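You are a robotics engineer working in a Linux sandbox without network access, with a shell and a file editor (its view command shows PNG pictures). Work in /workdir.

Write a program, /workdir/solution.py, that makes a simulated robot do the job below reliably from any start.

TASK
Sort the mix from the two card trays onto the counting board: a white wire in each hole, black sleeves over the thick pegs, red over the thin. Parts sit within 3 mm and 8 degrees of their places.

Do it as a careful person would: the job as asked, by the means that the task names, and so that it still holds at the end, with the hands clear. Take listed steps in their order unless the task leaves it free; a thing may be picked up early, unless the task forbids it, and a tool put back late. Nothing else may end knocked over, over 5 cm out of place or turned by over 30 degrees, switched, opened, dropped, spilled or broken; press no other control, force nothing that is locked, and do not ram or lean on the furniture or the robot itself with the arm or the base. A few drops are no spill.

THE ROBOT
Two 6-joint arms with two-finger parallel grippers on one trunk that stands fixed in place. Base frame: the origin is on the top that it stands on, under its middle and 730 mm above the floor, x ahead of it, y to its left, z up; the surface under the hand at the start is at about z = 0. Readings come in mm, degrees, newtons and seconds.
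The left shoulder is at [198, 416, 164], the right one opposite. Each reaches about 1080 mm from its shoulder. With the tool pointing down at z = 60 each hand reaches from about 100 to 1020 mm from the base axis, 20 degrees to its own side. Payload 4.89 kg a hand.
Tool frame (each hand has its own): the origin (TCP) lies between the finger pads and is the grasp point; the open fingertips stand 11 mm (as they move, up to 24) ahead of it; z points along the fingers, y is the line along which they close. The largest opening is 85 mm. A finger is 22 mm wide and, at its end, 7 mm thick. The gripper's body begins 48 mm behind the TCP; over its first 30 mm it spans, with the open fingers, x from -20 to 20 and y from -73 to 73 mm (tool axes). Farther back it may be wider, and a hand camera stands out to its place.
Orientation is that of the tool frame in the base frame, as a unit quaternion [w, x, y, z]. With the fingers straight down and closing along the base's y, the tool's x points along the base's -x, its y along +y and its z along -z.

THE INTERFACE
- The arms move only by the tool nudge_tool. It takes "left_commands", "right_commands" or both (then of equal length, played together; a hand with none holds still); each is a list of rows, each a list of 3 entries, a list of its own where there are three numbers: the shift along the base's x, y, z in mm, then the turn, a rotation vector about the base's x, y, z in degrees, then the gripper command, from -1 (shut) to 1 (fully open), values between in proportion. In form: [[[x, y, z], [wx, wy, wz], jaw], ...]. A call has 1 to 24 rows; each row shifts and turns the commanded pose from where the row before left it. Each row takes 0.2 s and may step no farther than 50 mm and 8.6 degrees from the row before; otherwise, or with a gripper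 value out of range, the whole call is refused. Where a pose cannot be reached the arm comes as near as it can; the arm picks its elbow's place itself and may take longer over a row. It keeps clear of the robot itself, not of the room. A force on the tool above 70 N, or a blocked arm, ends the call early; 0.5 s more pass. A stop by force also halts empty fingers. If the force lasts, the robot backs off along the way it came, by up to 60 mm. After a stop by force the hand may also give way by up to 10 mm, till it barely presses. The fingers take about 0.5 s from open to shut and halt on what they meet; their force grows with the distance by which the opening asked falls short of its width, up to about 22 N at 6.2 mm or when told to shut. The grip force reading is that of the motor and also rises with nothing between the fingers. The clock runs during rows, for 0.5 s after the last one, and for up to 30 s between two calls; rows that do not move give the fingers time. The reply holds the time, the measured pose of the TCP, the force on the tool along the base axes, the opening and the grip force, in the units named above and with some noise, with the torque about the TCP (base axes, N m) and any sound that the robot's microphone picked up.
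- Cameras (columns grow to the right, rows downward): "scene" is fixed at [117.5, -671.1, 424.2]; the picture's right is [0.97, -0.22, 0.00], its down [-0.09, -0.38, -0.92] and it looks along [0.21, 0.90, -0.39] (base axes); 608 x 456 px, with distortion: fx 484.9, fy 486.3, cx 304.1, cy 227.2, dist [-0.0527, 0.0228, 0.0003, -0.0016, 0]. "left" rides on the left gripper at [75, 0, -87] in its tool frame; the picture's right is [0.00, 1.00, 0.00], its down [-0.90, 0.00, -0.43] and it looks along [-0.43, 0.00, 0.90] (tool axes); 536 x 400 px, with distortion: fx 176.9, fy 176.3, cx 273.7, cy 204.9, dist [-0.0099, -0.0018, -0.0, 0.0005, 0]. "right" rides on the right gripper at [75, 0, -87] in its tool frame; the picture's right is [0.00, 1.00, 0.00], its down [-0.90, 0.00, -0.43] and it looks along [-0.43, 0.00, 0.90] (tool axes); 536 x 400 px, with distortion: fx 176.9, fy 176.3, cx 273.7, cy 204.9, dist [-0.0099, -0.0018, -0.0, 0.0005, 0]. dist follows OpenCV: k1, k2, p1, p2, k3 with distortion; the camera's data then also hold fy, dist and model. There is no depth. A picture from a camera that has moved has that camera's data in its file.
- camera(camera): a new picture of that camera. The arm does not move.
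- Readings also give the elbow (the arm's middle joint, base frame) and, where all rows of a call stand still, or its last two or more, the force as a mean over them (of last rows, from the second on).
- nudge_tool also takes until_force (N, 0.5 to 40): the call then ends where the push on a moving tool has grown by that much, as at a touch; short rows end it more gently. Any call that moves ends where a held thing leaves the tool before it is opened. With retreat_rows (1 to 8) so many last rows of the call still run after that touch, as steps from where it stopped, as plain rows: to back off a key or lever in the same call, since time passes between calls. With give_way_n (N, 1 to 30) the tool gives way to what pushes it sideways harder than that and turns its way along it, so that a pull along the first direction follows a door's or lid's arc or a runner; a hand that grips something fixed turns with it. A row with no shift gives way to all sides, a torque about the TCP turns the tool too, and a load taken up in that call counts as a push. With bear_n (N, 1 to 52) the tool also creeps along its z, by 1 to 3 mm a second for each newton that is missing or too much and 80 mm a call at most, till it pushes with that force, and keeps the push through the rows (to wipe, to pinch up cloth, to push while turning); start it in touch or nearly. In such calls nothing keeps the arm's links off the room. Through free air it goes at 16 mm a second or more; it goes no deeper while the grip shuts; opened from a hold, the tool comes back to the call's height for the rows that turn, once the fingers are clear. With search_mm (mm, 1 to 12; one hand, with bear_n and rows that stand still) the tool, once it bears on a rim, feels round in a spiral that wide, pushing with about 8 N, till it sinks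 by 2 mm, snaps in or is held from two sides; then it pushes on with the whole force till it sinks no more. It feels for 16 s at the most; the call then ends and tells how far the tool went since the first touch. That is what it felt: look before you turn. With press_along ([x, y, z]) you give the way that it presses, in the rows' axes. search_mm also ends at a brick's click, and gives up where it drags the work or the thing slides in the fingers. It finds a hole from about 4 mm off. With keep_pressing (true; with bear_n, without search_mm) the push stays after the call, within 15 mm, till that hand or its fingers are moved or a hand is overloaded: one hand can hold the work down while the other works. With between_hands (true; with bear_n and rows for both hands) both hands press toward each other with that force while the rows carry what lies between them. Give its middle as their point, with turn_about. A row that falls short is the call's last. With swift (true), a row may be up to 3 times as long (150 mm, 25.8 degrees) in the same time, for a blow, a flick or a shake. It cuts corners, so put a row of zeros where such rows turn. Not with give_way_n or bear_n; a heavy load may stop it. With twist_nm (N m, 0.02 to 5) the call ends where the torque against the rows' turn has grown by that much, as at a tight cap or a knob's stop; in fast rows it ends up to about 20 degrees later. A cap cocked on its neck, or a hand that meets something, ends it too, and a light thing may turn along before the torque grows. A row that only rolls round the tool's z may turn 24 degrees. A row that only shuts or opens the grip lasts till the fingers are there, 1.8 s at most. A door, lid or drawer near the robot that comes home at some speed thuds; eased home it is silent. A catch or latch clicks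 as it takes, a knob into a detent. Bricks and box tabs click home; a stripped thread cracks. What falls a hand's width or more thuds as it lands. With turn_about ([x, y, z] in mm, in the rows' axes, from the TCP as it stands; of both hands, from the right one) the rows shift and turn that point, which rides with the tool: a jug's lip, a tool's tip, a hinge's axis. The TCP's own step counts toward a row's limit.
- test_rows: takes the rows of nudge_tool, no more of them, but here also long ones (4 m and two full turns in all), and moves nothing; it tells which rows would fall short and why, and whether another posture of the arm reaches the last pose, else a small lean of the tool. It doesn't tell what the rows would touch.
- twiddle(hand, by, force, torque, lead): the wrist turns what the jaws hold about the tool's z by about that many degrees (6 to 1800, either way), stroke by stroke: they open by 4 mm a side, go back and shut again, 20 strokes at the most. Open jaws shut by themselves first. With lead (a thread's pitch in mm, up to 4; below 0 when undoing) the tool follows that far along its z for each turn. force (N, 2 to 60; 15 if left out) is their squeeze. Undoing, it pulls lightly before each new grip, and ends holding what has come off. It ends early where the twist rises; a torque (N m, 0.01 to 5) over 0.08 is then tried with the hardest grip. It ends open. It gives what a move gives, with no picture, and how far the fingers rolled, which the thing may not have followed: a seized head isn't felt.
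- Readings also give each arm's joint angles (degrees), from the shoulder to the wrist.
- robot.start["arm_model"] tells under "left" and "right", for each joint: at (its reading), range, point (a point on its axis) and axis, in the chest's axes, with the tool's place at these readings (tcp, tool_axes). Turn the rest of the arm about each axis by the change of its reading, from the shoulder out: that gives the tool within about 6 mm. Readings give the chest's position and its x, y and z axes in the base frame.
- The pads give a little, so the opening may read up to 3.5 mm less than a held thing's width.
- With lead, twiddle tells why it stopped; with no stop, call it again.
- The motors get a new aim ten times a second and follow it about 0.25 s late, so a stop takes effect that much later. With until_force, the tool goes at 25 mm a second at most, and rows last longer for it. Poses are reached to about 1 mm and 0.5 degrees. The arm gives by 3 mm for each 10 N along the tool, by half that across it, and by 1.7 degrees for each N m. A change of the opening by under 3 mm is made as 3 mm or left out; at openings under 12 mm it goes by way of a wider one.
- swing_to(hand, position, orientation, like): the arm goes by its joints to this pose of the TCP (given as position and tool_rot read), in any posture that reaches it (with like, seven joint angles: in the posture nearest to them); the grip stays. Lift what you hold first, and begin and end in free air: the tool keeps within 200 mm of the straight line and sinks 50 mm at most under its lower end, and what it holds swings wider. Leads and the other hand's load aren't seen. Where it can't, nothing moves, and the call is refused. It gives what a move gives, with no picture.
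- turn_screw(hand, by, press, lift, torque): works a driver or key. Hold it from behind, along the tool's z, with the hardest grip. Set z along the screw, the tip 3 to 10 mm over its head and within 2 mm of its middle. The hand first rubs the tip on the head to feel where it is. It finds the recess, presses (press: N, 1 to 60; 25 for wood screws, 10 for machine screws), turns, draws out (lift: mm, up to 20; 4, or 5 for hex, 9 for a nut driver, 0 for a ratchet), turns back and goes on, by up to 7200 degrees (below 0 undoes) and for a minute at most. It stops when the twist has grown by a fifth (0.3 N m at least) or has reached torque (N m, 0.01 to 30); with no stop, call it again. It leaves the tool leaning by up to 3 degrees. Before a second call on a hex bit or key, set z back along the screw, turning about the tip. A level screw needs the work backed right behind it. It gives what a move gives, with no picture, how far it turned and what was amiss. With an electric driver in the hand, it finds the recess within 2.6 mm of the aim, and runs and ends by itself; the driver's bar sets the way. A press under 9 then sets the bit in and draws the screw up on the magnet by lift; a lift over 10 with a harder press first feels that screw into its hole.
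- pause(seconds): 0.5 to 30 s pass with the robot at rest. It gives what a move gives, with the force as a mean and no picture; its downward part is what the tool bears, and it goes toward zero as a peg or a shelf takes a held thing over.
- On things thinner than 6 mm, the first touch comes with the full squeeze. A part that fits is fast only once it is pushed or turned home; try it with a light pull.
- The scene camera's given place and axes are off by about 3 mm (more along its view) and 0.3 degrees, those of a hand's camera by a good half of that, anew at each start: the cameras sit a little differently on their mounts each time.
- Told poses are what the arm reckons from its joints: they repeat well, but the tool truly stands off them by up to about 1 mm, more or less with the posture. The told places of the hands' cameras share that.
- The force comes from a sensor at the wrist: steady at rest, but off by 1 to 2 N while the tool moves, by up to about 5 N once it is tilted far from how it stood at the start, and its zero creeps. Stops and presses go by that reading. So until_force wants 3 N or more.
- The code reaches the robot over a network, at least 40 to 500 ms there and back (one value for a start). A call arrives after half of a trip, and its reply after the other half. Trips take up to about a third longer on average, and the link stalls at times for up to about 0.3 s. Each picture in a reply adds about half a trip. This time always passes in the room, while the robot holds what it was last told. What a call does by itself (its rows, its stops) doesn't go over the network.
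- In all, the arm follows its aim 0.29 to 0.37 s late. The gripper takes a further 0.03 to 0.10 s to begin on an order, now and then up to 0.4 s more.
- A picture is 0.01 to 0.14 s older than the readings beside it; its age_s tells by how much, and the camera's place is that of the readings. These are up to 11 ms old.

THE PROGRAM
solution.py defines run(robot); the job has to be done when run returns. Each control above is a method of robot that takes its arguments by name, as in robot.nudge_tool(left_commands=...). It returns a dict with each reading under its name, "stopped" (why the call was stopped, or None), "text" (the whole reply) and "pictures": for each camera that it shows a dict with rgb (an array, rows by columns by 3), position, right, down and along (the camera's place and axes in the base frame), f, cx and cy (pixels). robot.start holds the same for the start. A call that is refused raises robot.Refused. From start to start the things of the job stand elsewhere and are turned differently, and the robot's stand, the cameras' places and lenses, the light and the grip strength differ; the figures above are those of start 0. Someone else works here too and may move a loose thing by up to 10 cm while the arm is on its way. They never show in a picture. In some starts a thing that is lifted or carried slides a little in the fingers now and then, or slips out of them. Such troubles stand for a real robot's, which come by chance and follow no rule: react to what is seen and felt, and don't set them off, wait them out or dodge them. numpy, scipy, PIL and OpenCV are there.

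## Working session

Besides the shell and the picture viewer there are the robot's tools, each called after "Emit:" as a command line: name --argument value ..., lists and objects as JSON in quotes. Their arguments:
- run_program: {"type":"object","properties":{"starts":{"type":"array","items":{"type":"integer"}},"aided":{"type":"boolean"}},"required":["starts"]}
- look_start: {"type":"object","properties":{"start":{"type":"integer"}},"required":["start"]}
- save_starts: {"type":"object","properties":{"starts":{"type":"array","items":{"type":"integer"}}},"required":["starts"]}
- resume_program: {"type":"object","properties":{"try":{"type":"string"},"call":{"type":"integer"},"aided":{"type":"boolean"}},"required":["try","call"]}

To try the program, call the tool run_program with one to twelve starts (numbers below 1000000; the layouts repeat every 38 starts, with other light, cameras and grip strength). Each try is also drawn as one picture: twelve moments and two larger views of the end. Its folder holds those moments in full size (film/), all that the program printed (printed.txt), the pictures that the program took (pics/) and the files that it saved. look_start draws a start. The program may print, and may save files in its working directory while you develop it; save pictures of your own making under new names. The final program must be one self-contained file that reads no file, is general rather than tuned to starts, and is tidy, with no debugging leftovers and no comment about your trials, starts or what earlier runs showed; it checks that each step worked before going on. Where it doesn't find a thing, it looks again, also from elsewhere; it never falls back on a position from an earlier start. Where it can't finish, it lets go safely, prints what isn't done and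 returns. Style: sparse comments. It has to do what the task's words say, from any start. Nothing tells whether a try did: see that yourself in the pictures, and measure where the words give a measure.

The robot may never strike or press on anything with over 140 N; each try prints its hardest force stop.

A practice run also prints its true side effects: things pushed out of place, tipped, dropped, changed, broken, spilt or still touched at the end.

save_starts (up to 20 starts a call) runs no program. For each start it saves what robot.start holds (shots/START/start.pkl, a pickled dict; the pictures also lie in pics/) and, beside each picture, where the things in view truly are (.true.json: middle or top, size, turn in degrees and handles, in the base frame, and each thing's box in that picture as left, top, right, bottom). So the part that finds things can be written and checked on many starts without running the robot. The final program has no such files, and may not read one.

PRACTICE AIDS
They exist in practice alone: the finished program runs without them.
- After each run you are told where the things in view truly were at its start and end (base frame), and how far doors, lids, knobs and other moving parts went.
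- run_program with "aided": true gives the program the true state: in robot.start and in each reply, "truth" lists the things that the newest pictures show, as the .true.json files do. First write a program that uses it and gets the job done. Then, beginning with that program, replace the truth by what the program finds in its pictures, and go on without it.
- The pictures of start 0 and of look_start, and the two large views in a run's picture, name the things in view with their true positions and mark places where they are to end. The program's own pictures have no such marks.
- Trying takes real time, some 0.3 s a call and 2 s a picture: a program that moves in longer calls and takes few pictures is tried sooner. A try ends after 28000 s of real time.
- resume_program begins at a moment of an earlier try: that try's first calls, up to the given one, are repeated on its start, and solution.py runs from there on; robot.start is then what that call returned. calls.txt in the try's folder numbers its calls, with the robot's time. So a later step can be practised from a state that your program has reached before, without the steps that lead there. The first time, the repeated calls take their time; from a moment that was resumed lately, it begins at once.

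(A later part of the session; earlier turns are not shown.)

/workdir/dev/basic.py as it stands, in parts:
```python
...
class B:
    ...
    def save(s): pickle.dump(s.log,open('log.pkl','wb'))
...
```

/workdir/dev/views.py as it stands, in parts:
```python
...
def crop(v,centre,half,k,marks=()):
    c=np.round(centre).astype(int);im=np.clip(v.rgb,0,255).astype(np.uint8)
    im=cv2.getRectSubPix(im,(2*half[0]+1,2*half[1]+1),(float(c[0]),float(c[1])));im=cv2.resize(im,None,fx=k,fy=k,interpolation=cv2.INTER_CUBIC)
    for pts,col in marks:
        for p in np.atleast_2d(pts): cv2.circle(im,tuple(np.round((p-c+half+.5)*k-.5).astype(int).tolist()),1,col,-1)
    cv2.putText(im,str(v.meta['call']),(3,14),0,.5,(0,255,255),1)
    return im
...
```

View /workdir/dev/l1.png

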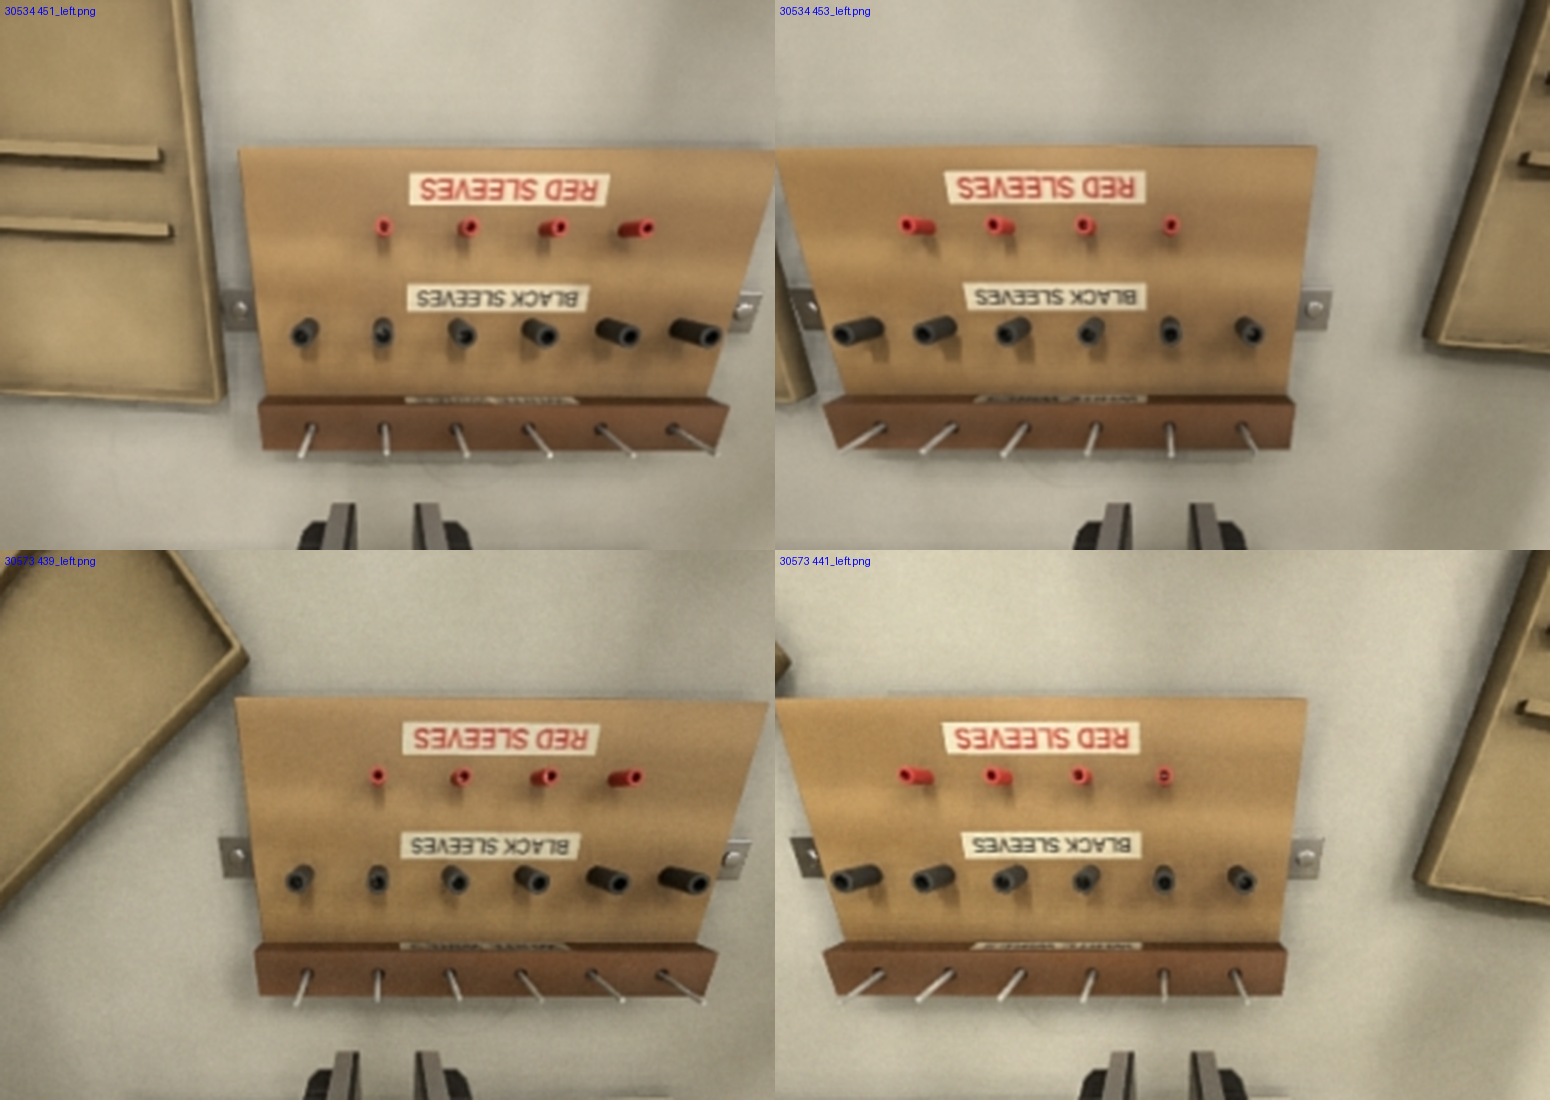

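View /workdir/dev/l2.png

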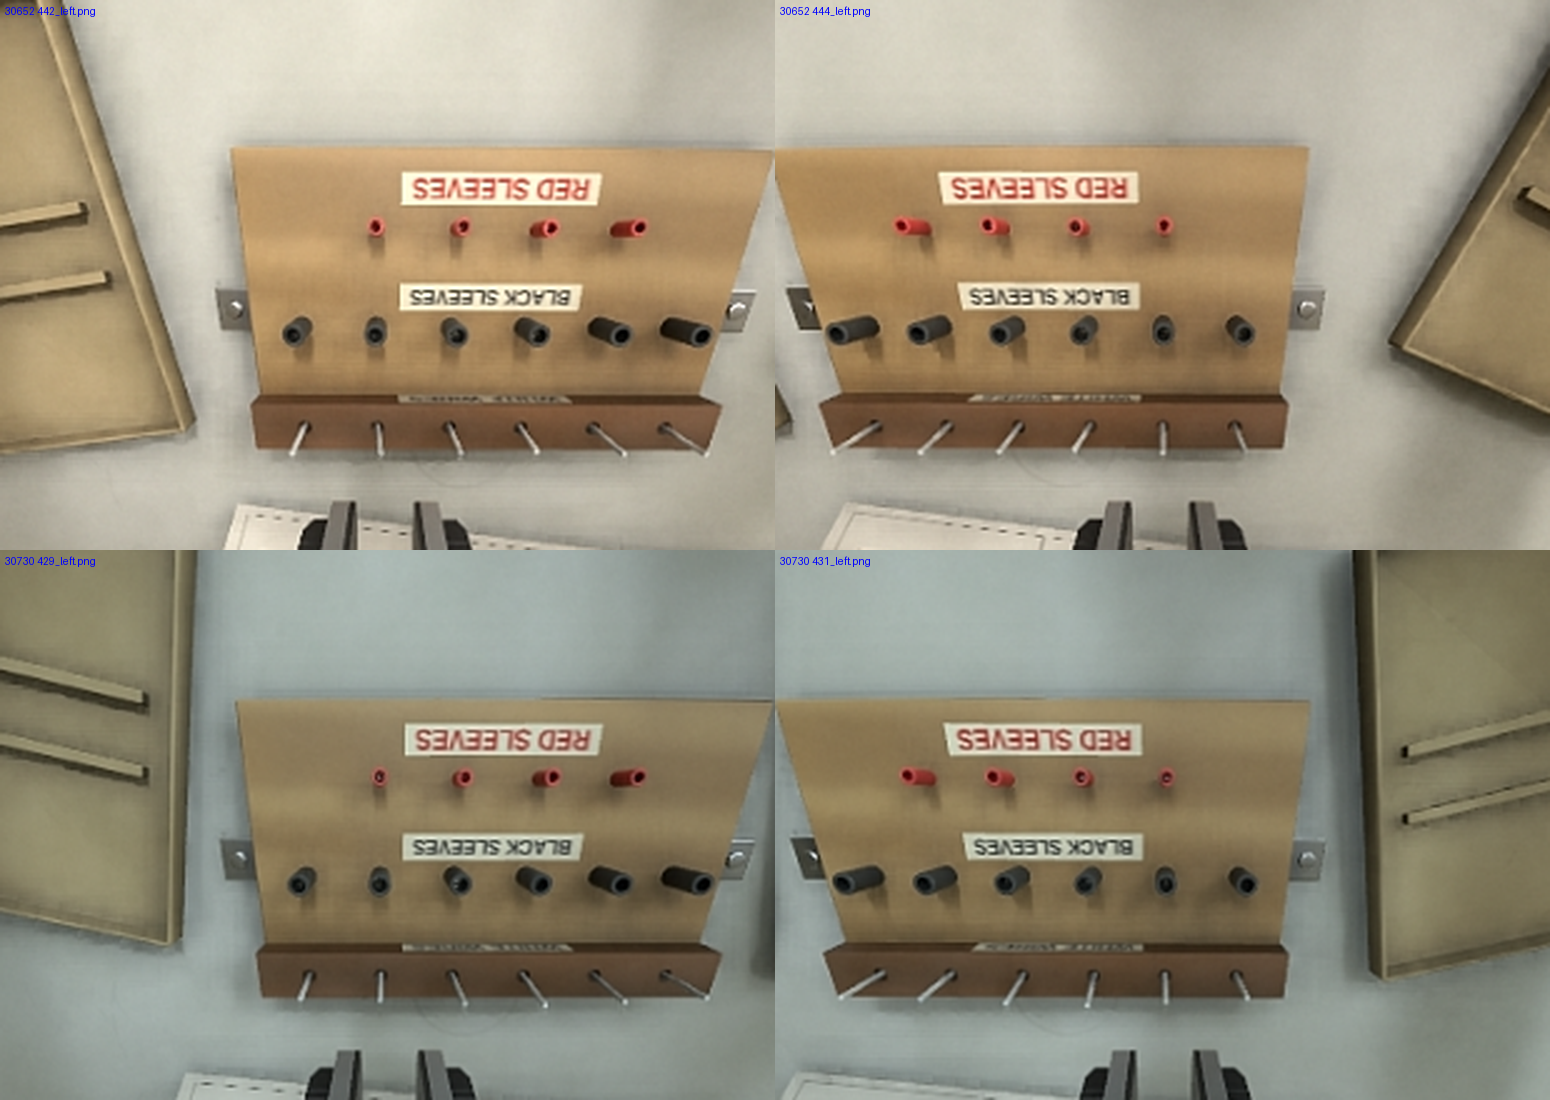

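View /workdir/dev/l3.png

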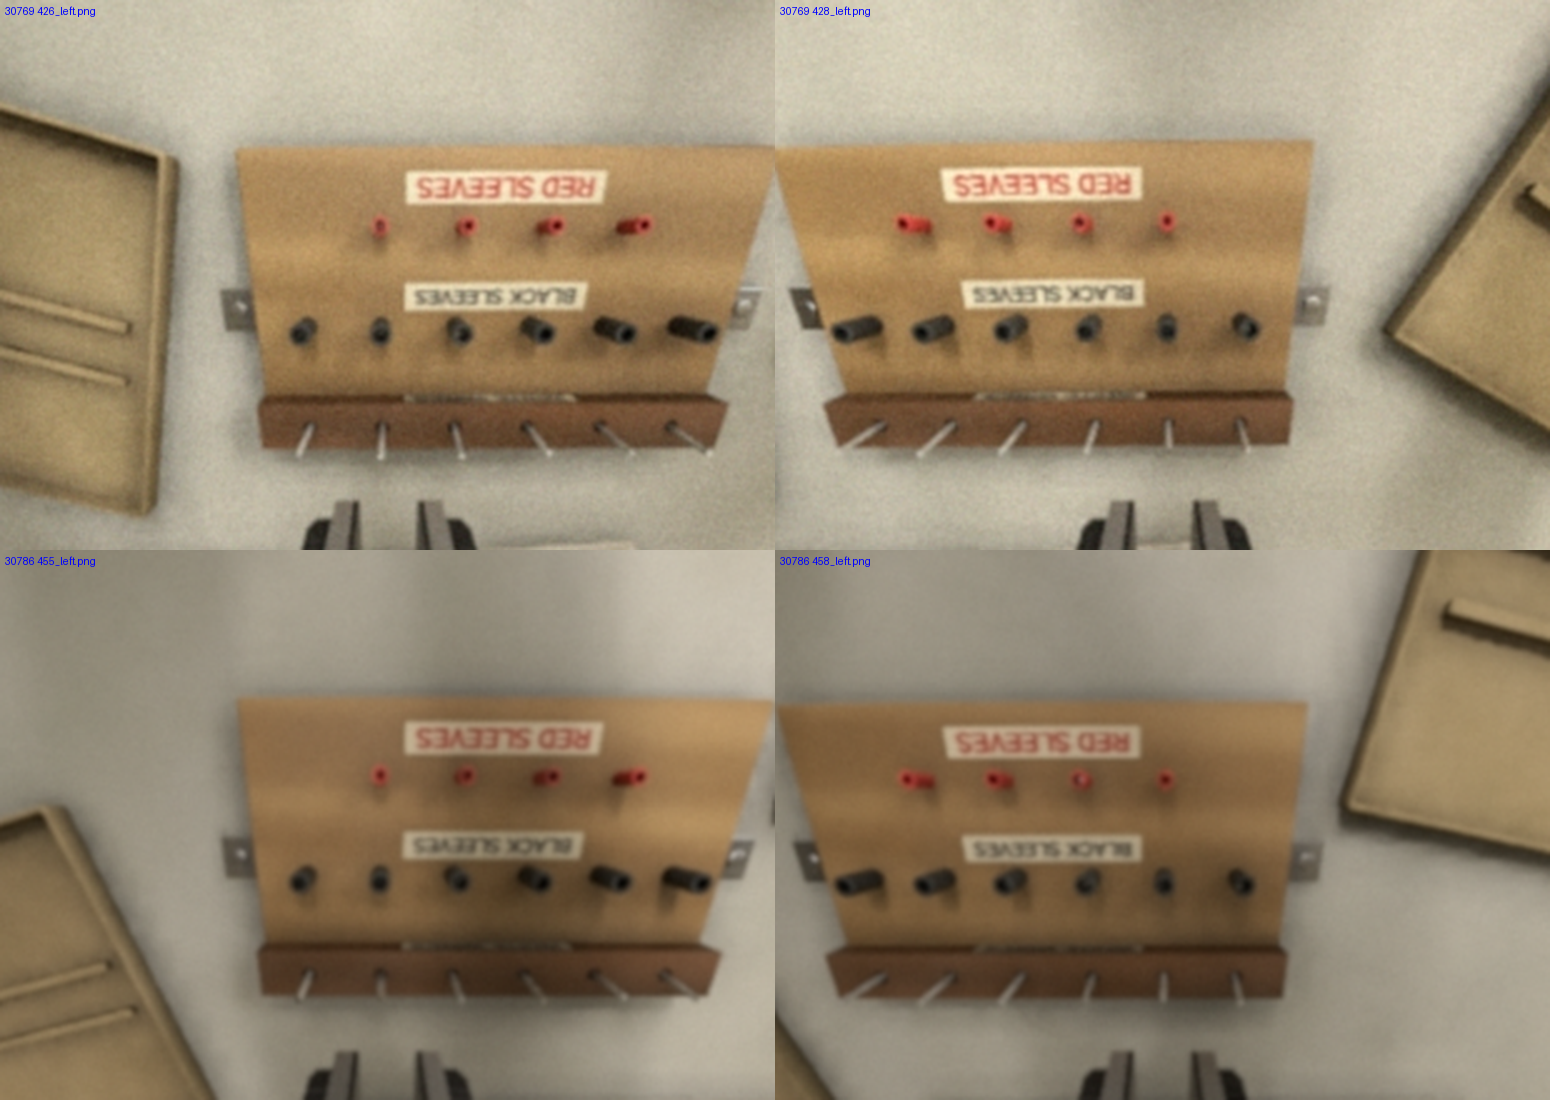

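View /workdir/dev/l4.png

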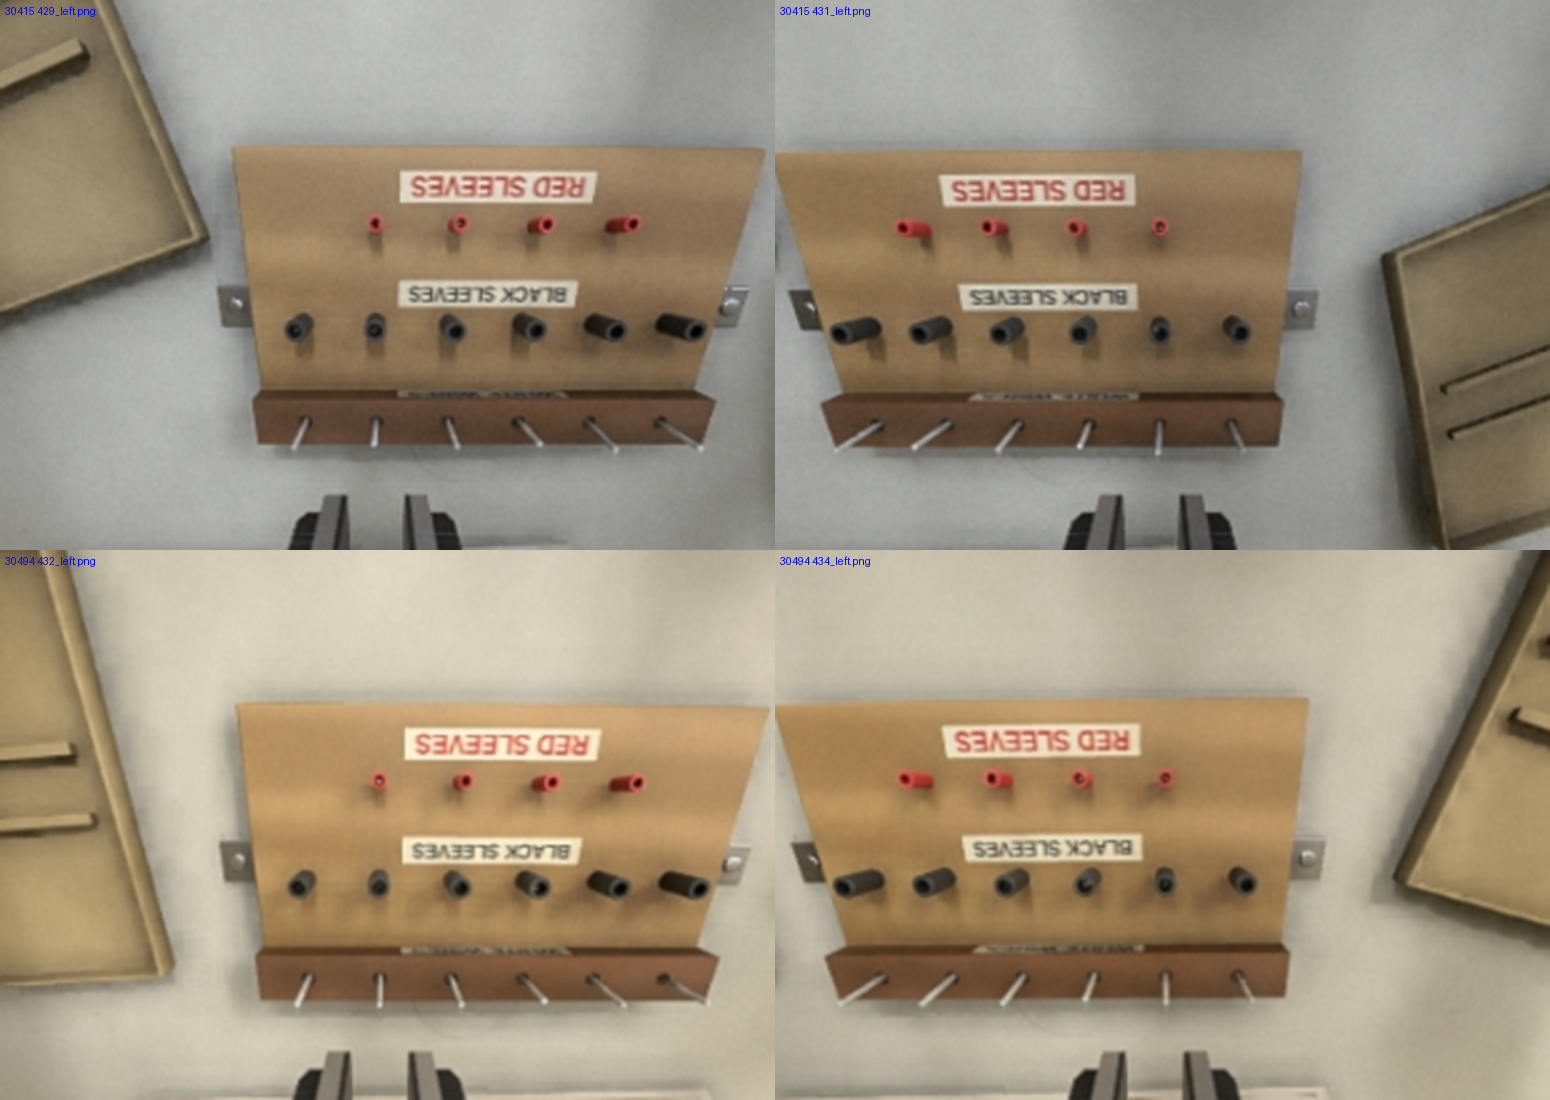

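```bash
cd /workdir; head -5 runs/038_start30853/calls.txt | cut -c1-300; for d in runs/038_*; do echo $d $(grep -ci "left the tool" $d/calls.txt) $(grep -ci "thud\|sound" $d/calls.txt); done; cat runs/038_start30853/printed.txt; ls runs/038_start30853/pics | grep png | tr '\n' ' '; cmp solution.py runs/038_start30853/solution.py && echo same
```

```text
1 1.3 s nudge_tool
2 2.4 s nudge_tool
3 4.8 s nudge_tool
4 5.0 s camera
5 6.9 s nudge_tool
runs/038_start30415 0 0
runs/038_start30455 0 0
runs/038_start30494 0 0
runs/038_start30534 0 0
runs/038_start30573 0 0
runs/038_start30613 0 0
runs/038_start30652 0 0
runs/038_start30691 0 0
runs/038_start30730 0 0
runs/038_start30769 0 0
runs/038_start30786 0 0
runs/038_start30853 0 0
Trying again: the black sleeve isn't in its place.
All parts are in place.
000_left.png 000_right.png 000_scene.png 004_left.png 007_left.png 009_left.png 012_right.png 014_right.png 016_right.png 019_right.png 021_right.png 026_right.png 030_left.png 033_left.png 044_left.png 056_left.png 059_left.png 070_left.png 078_left.png 081_left.png 092_left.png 103_left.png 108_right.png 120_right.png 129_right.png 133_right.png 148_right.png 155_right.png 160_left.png 162_left.png 166_right.png 177_right.png 186_right.png 189_right.png 201_right.png 208_right.png 211_right.png 213_right.png 226_right.png 234_right.png 245_left.png 247_left.png 251_right.png 254_left.png 265_left.png 271_left.png 274_left.png 277_left.png 287_left.png 296_left.png 299_left.png 302_left.png 313_left.png 319_left.png 322_left.png 327_left.png 338_left.png 347_left.png 350_left.png 355_left.png 371_left.png 378_left.png 382_left.png 384_left.png 394_left.png 403_left.png 405_left.png 415_left.png 424_left.png 427_right.png 437_right.png 446_right.png 449_right.png 461_right.png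 470_right.png 474_left.png 476_left.png same
```

```bash
cd /workdir; ls runs/038_start30534/pics | grep png | tr '\n' ' '; python3 - <<'EOF'
from PIL import Image, ImageDraw
import numpy as np
d='runs/038_start30853/pics/'
t=[]
for n in ['213_right','226_right','234_right','247_left','251_right','254_left']:
    im=Image.open(d+n+'.png').convert('RGB').crop((140,60,410,280)).resize((540,440),Image.LANCZOS)
    ImageDraw.Draw(im).text((5,5),n,fill=(0,0,255)); t.append(np.array(im))
Image.fromarray(np.vstack([np.hstack(t[:3]),np.hstack(t[3:])])).save('dev/l1.png')
EOF
```

```text
000_left.png 000_right.png 000_scene.png 006_left.png 009_left.png 011_left.png 014_right.png 016_right.png 018_right.png 021_right.png 023_right.png 030_right.png 034_left.png 038_left.png 053_left.png 065_left.png 071_left.png 082_left.png 091_left.png 094_left.png 104_left.png 115_left.png 119_right.png 129_right.png 139_right.png 142_right.png 152_right.png 162_right.png 164_right.png 176_right.png 187_right.png 190_right.png 201_right.png 209_right.png 212_right.png 214_right.png 230_right.png 236_right.png 239_right.png 242_right.png 255_right.png 262_right.png 265_right.png 269_left.png 280_left.png 288_left.png 291_left.png 293_left.png 307_left.png 316_left.png 319_left.png 322_left.png 334_left.png 339_left.png 342_left.png 344_left.png 357_left.png 360_left.png 373_left.png 383_left.png 386_right.png 396_right.png 405_right.png 408_right.png 420_right.png 427_right.png 430_left.png 441_left.png 449_left.png 451_left.png 453_left.png 
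```

View /workdir/dev/l1.png

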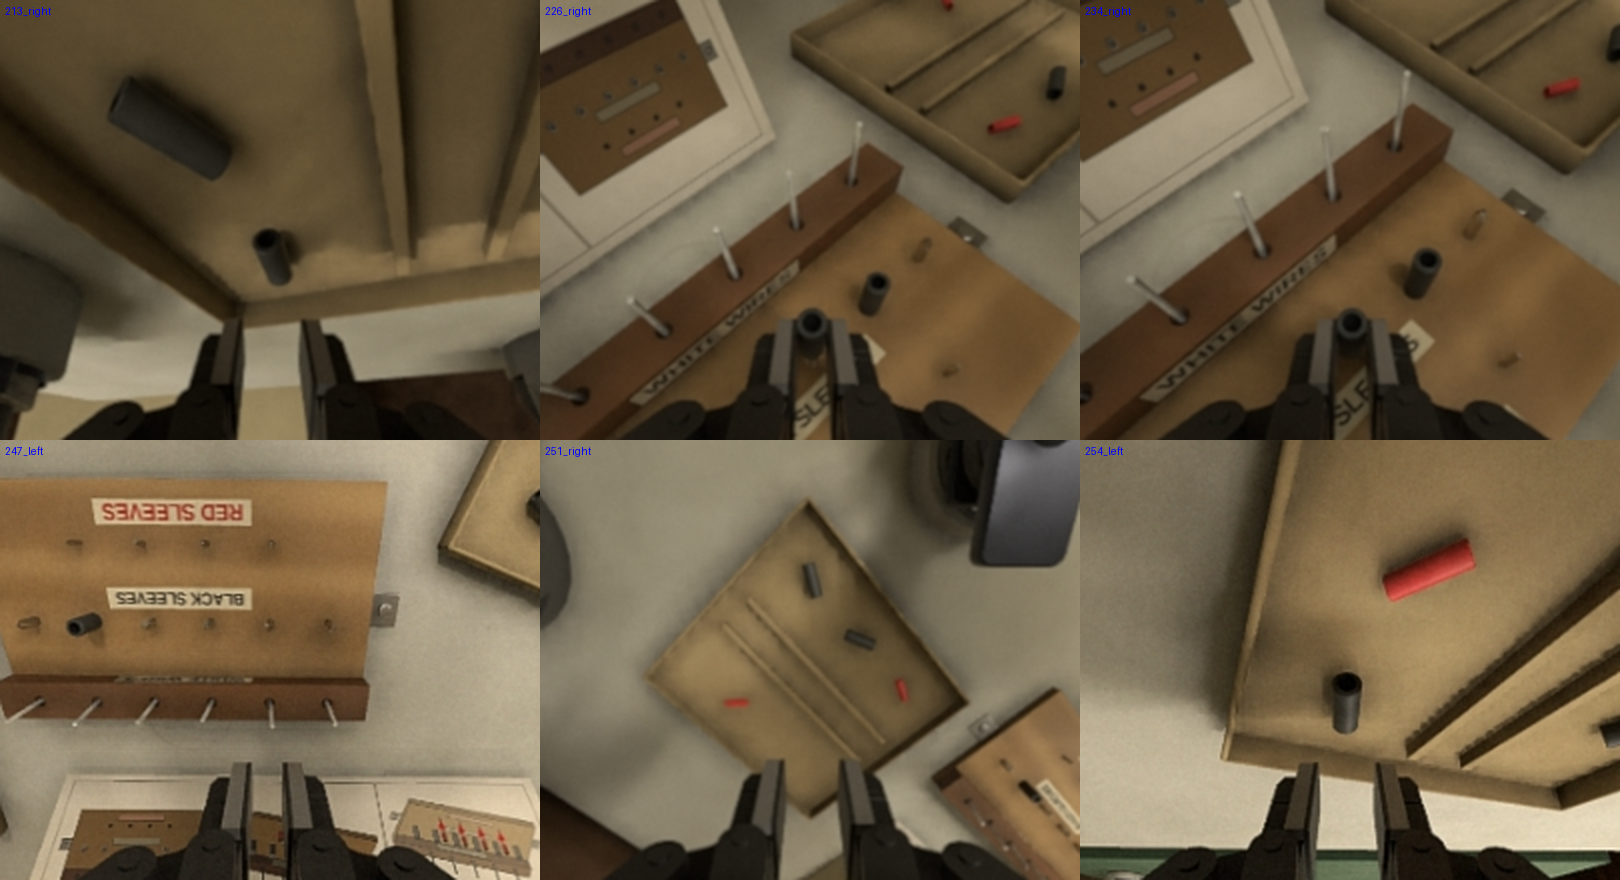

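```bash
cd /workdir; python3 - <<'EOF'
from PIL import Image, ImageDraw
import numpy as np
d='runs/038_start30534/pics/'
t=[]
for n in ['342_left','344_left','357_left','360_left','373_left','383_left']:
    im=Image.open(d+n+'.png').convert('RGB').crop((140,60,410,280)).resize((540,440),Image.LANCZOS)
    ImageDraw.Draw(im).text((5,5),n,fill=(0,0,255)); t.append(np.array(im))
Image.fromarray(np.vstack([np.hstack(t[:3]),np.hstack(t[3:])])).save('dev/l1.png')
EOF
```

```text
(no output)
```

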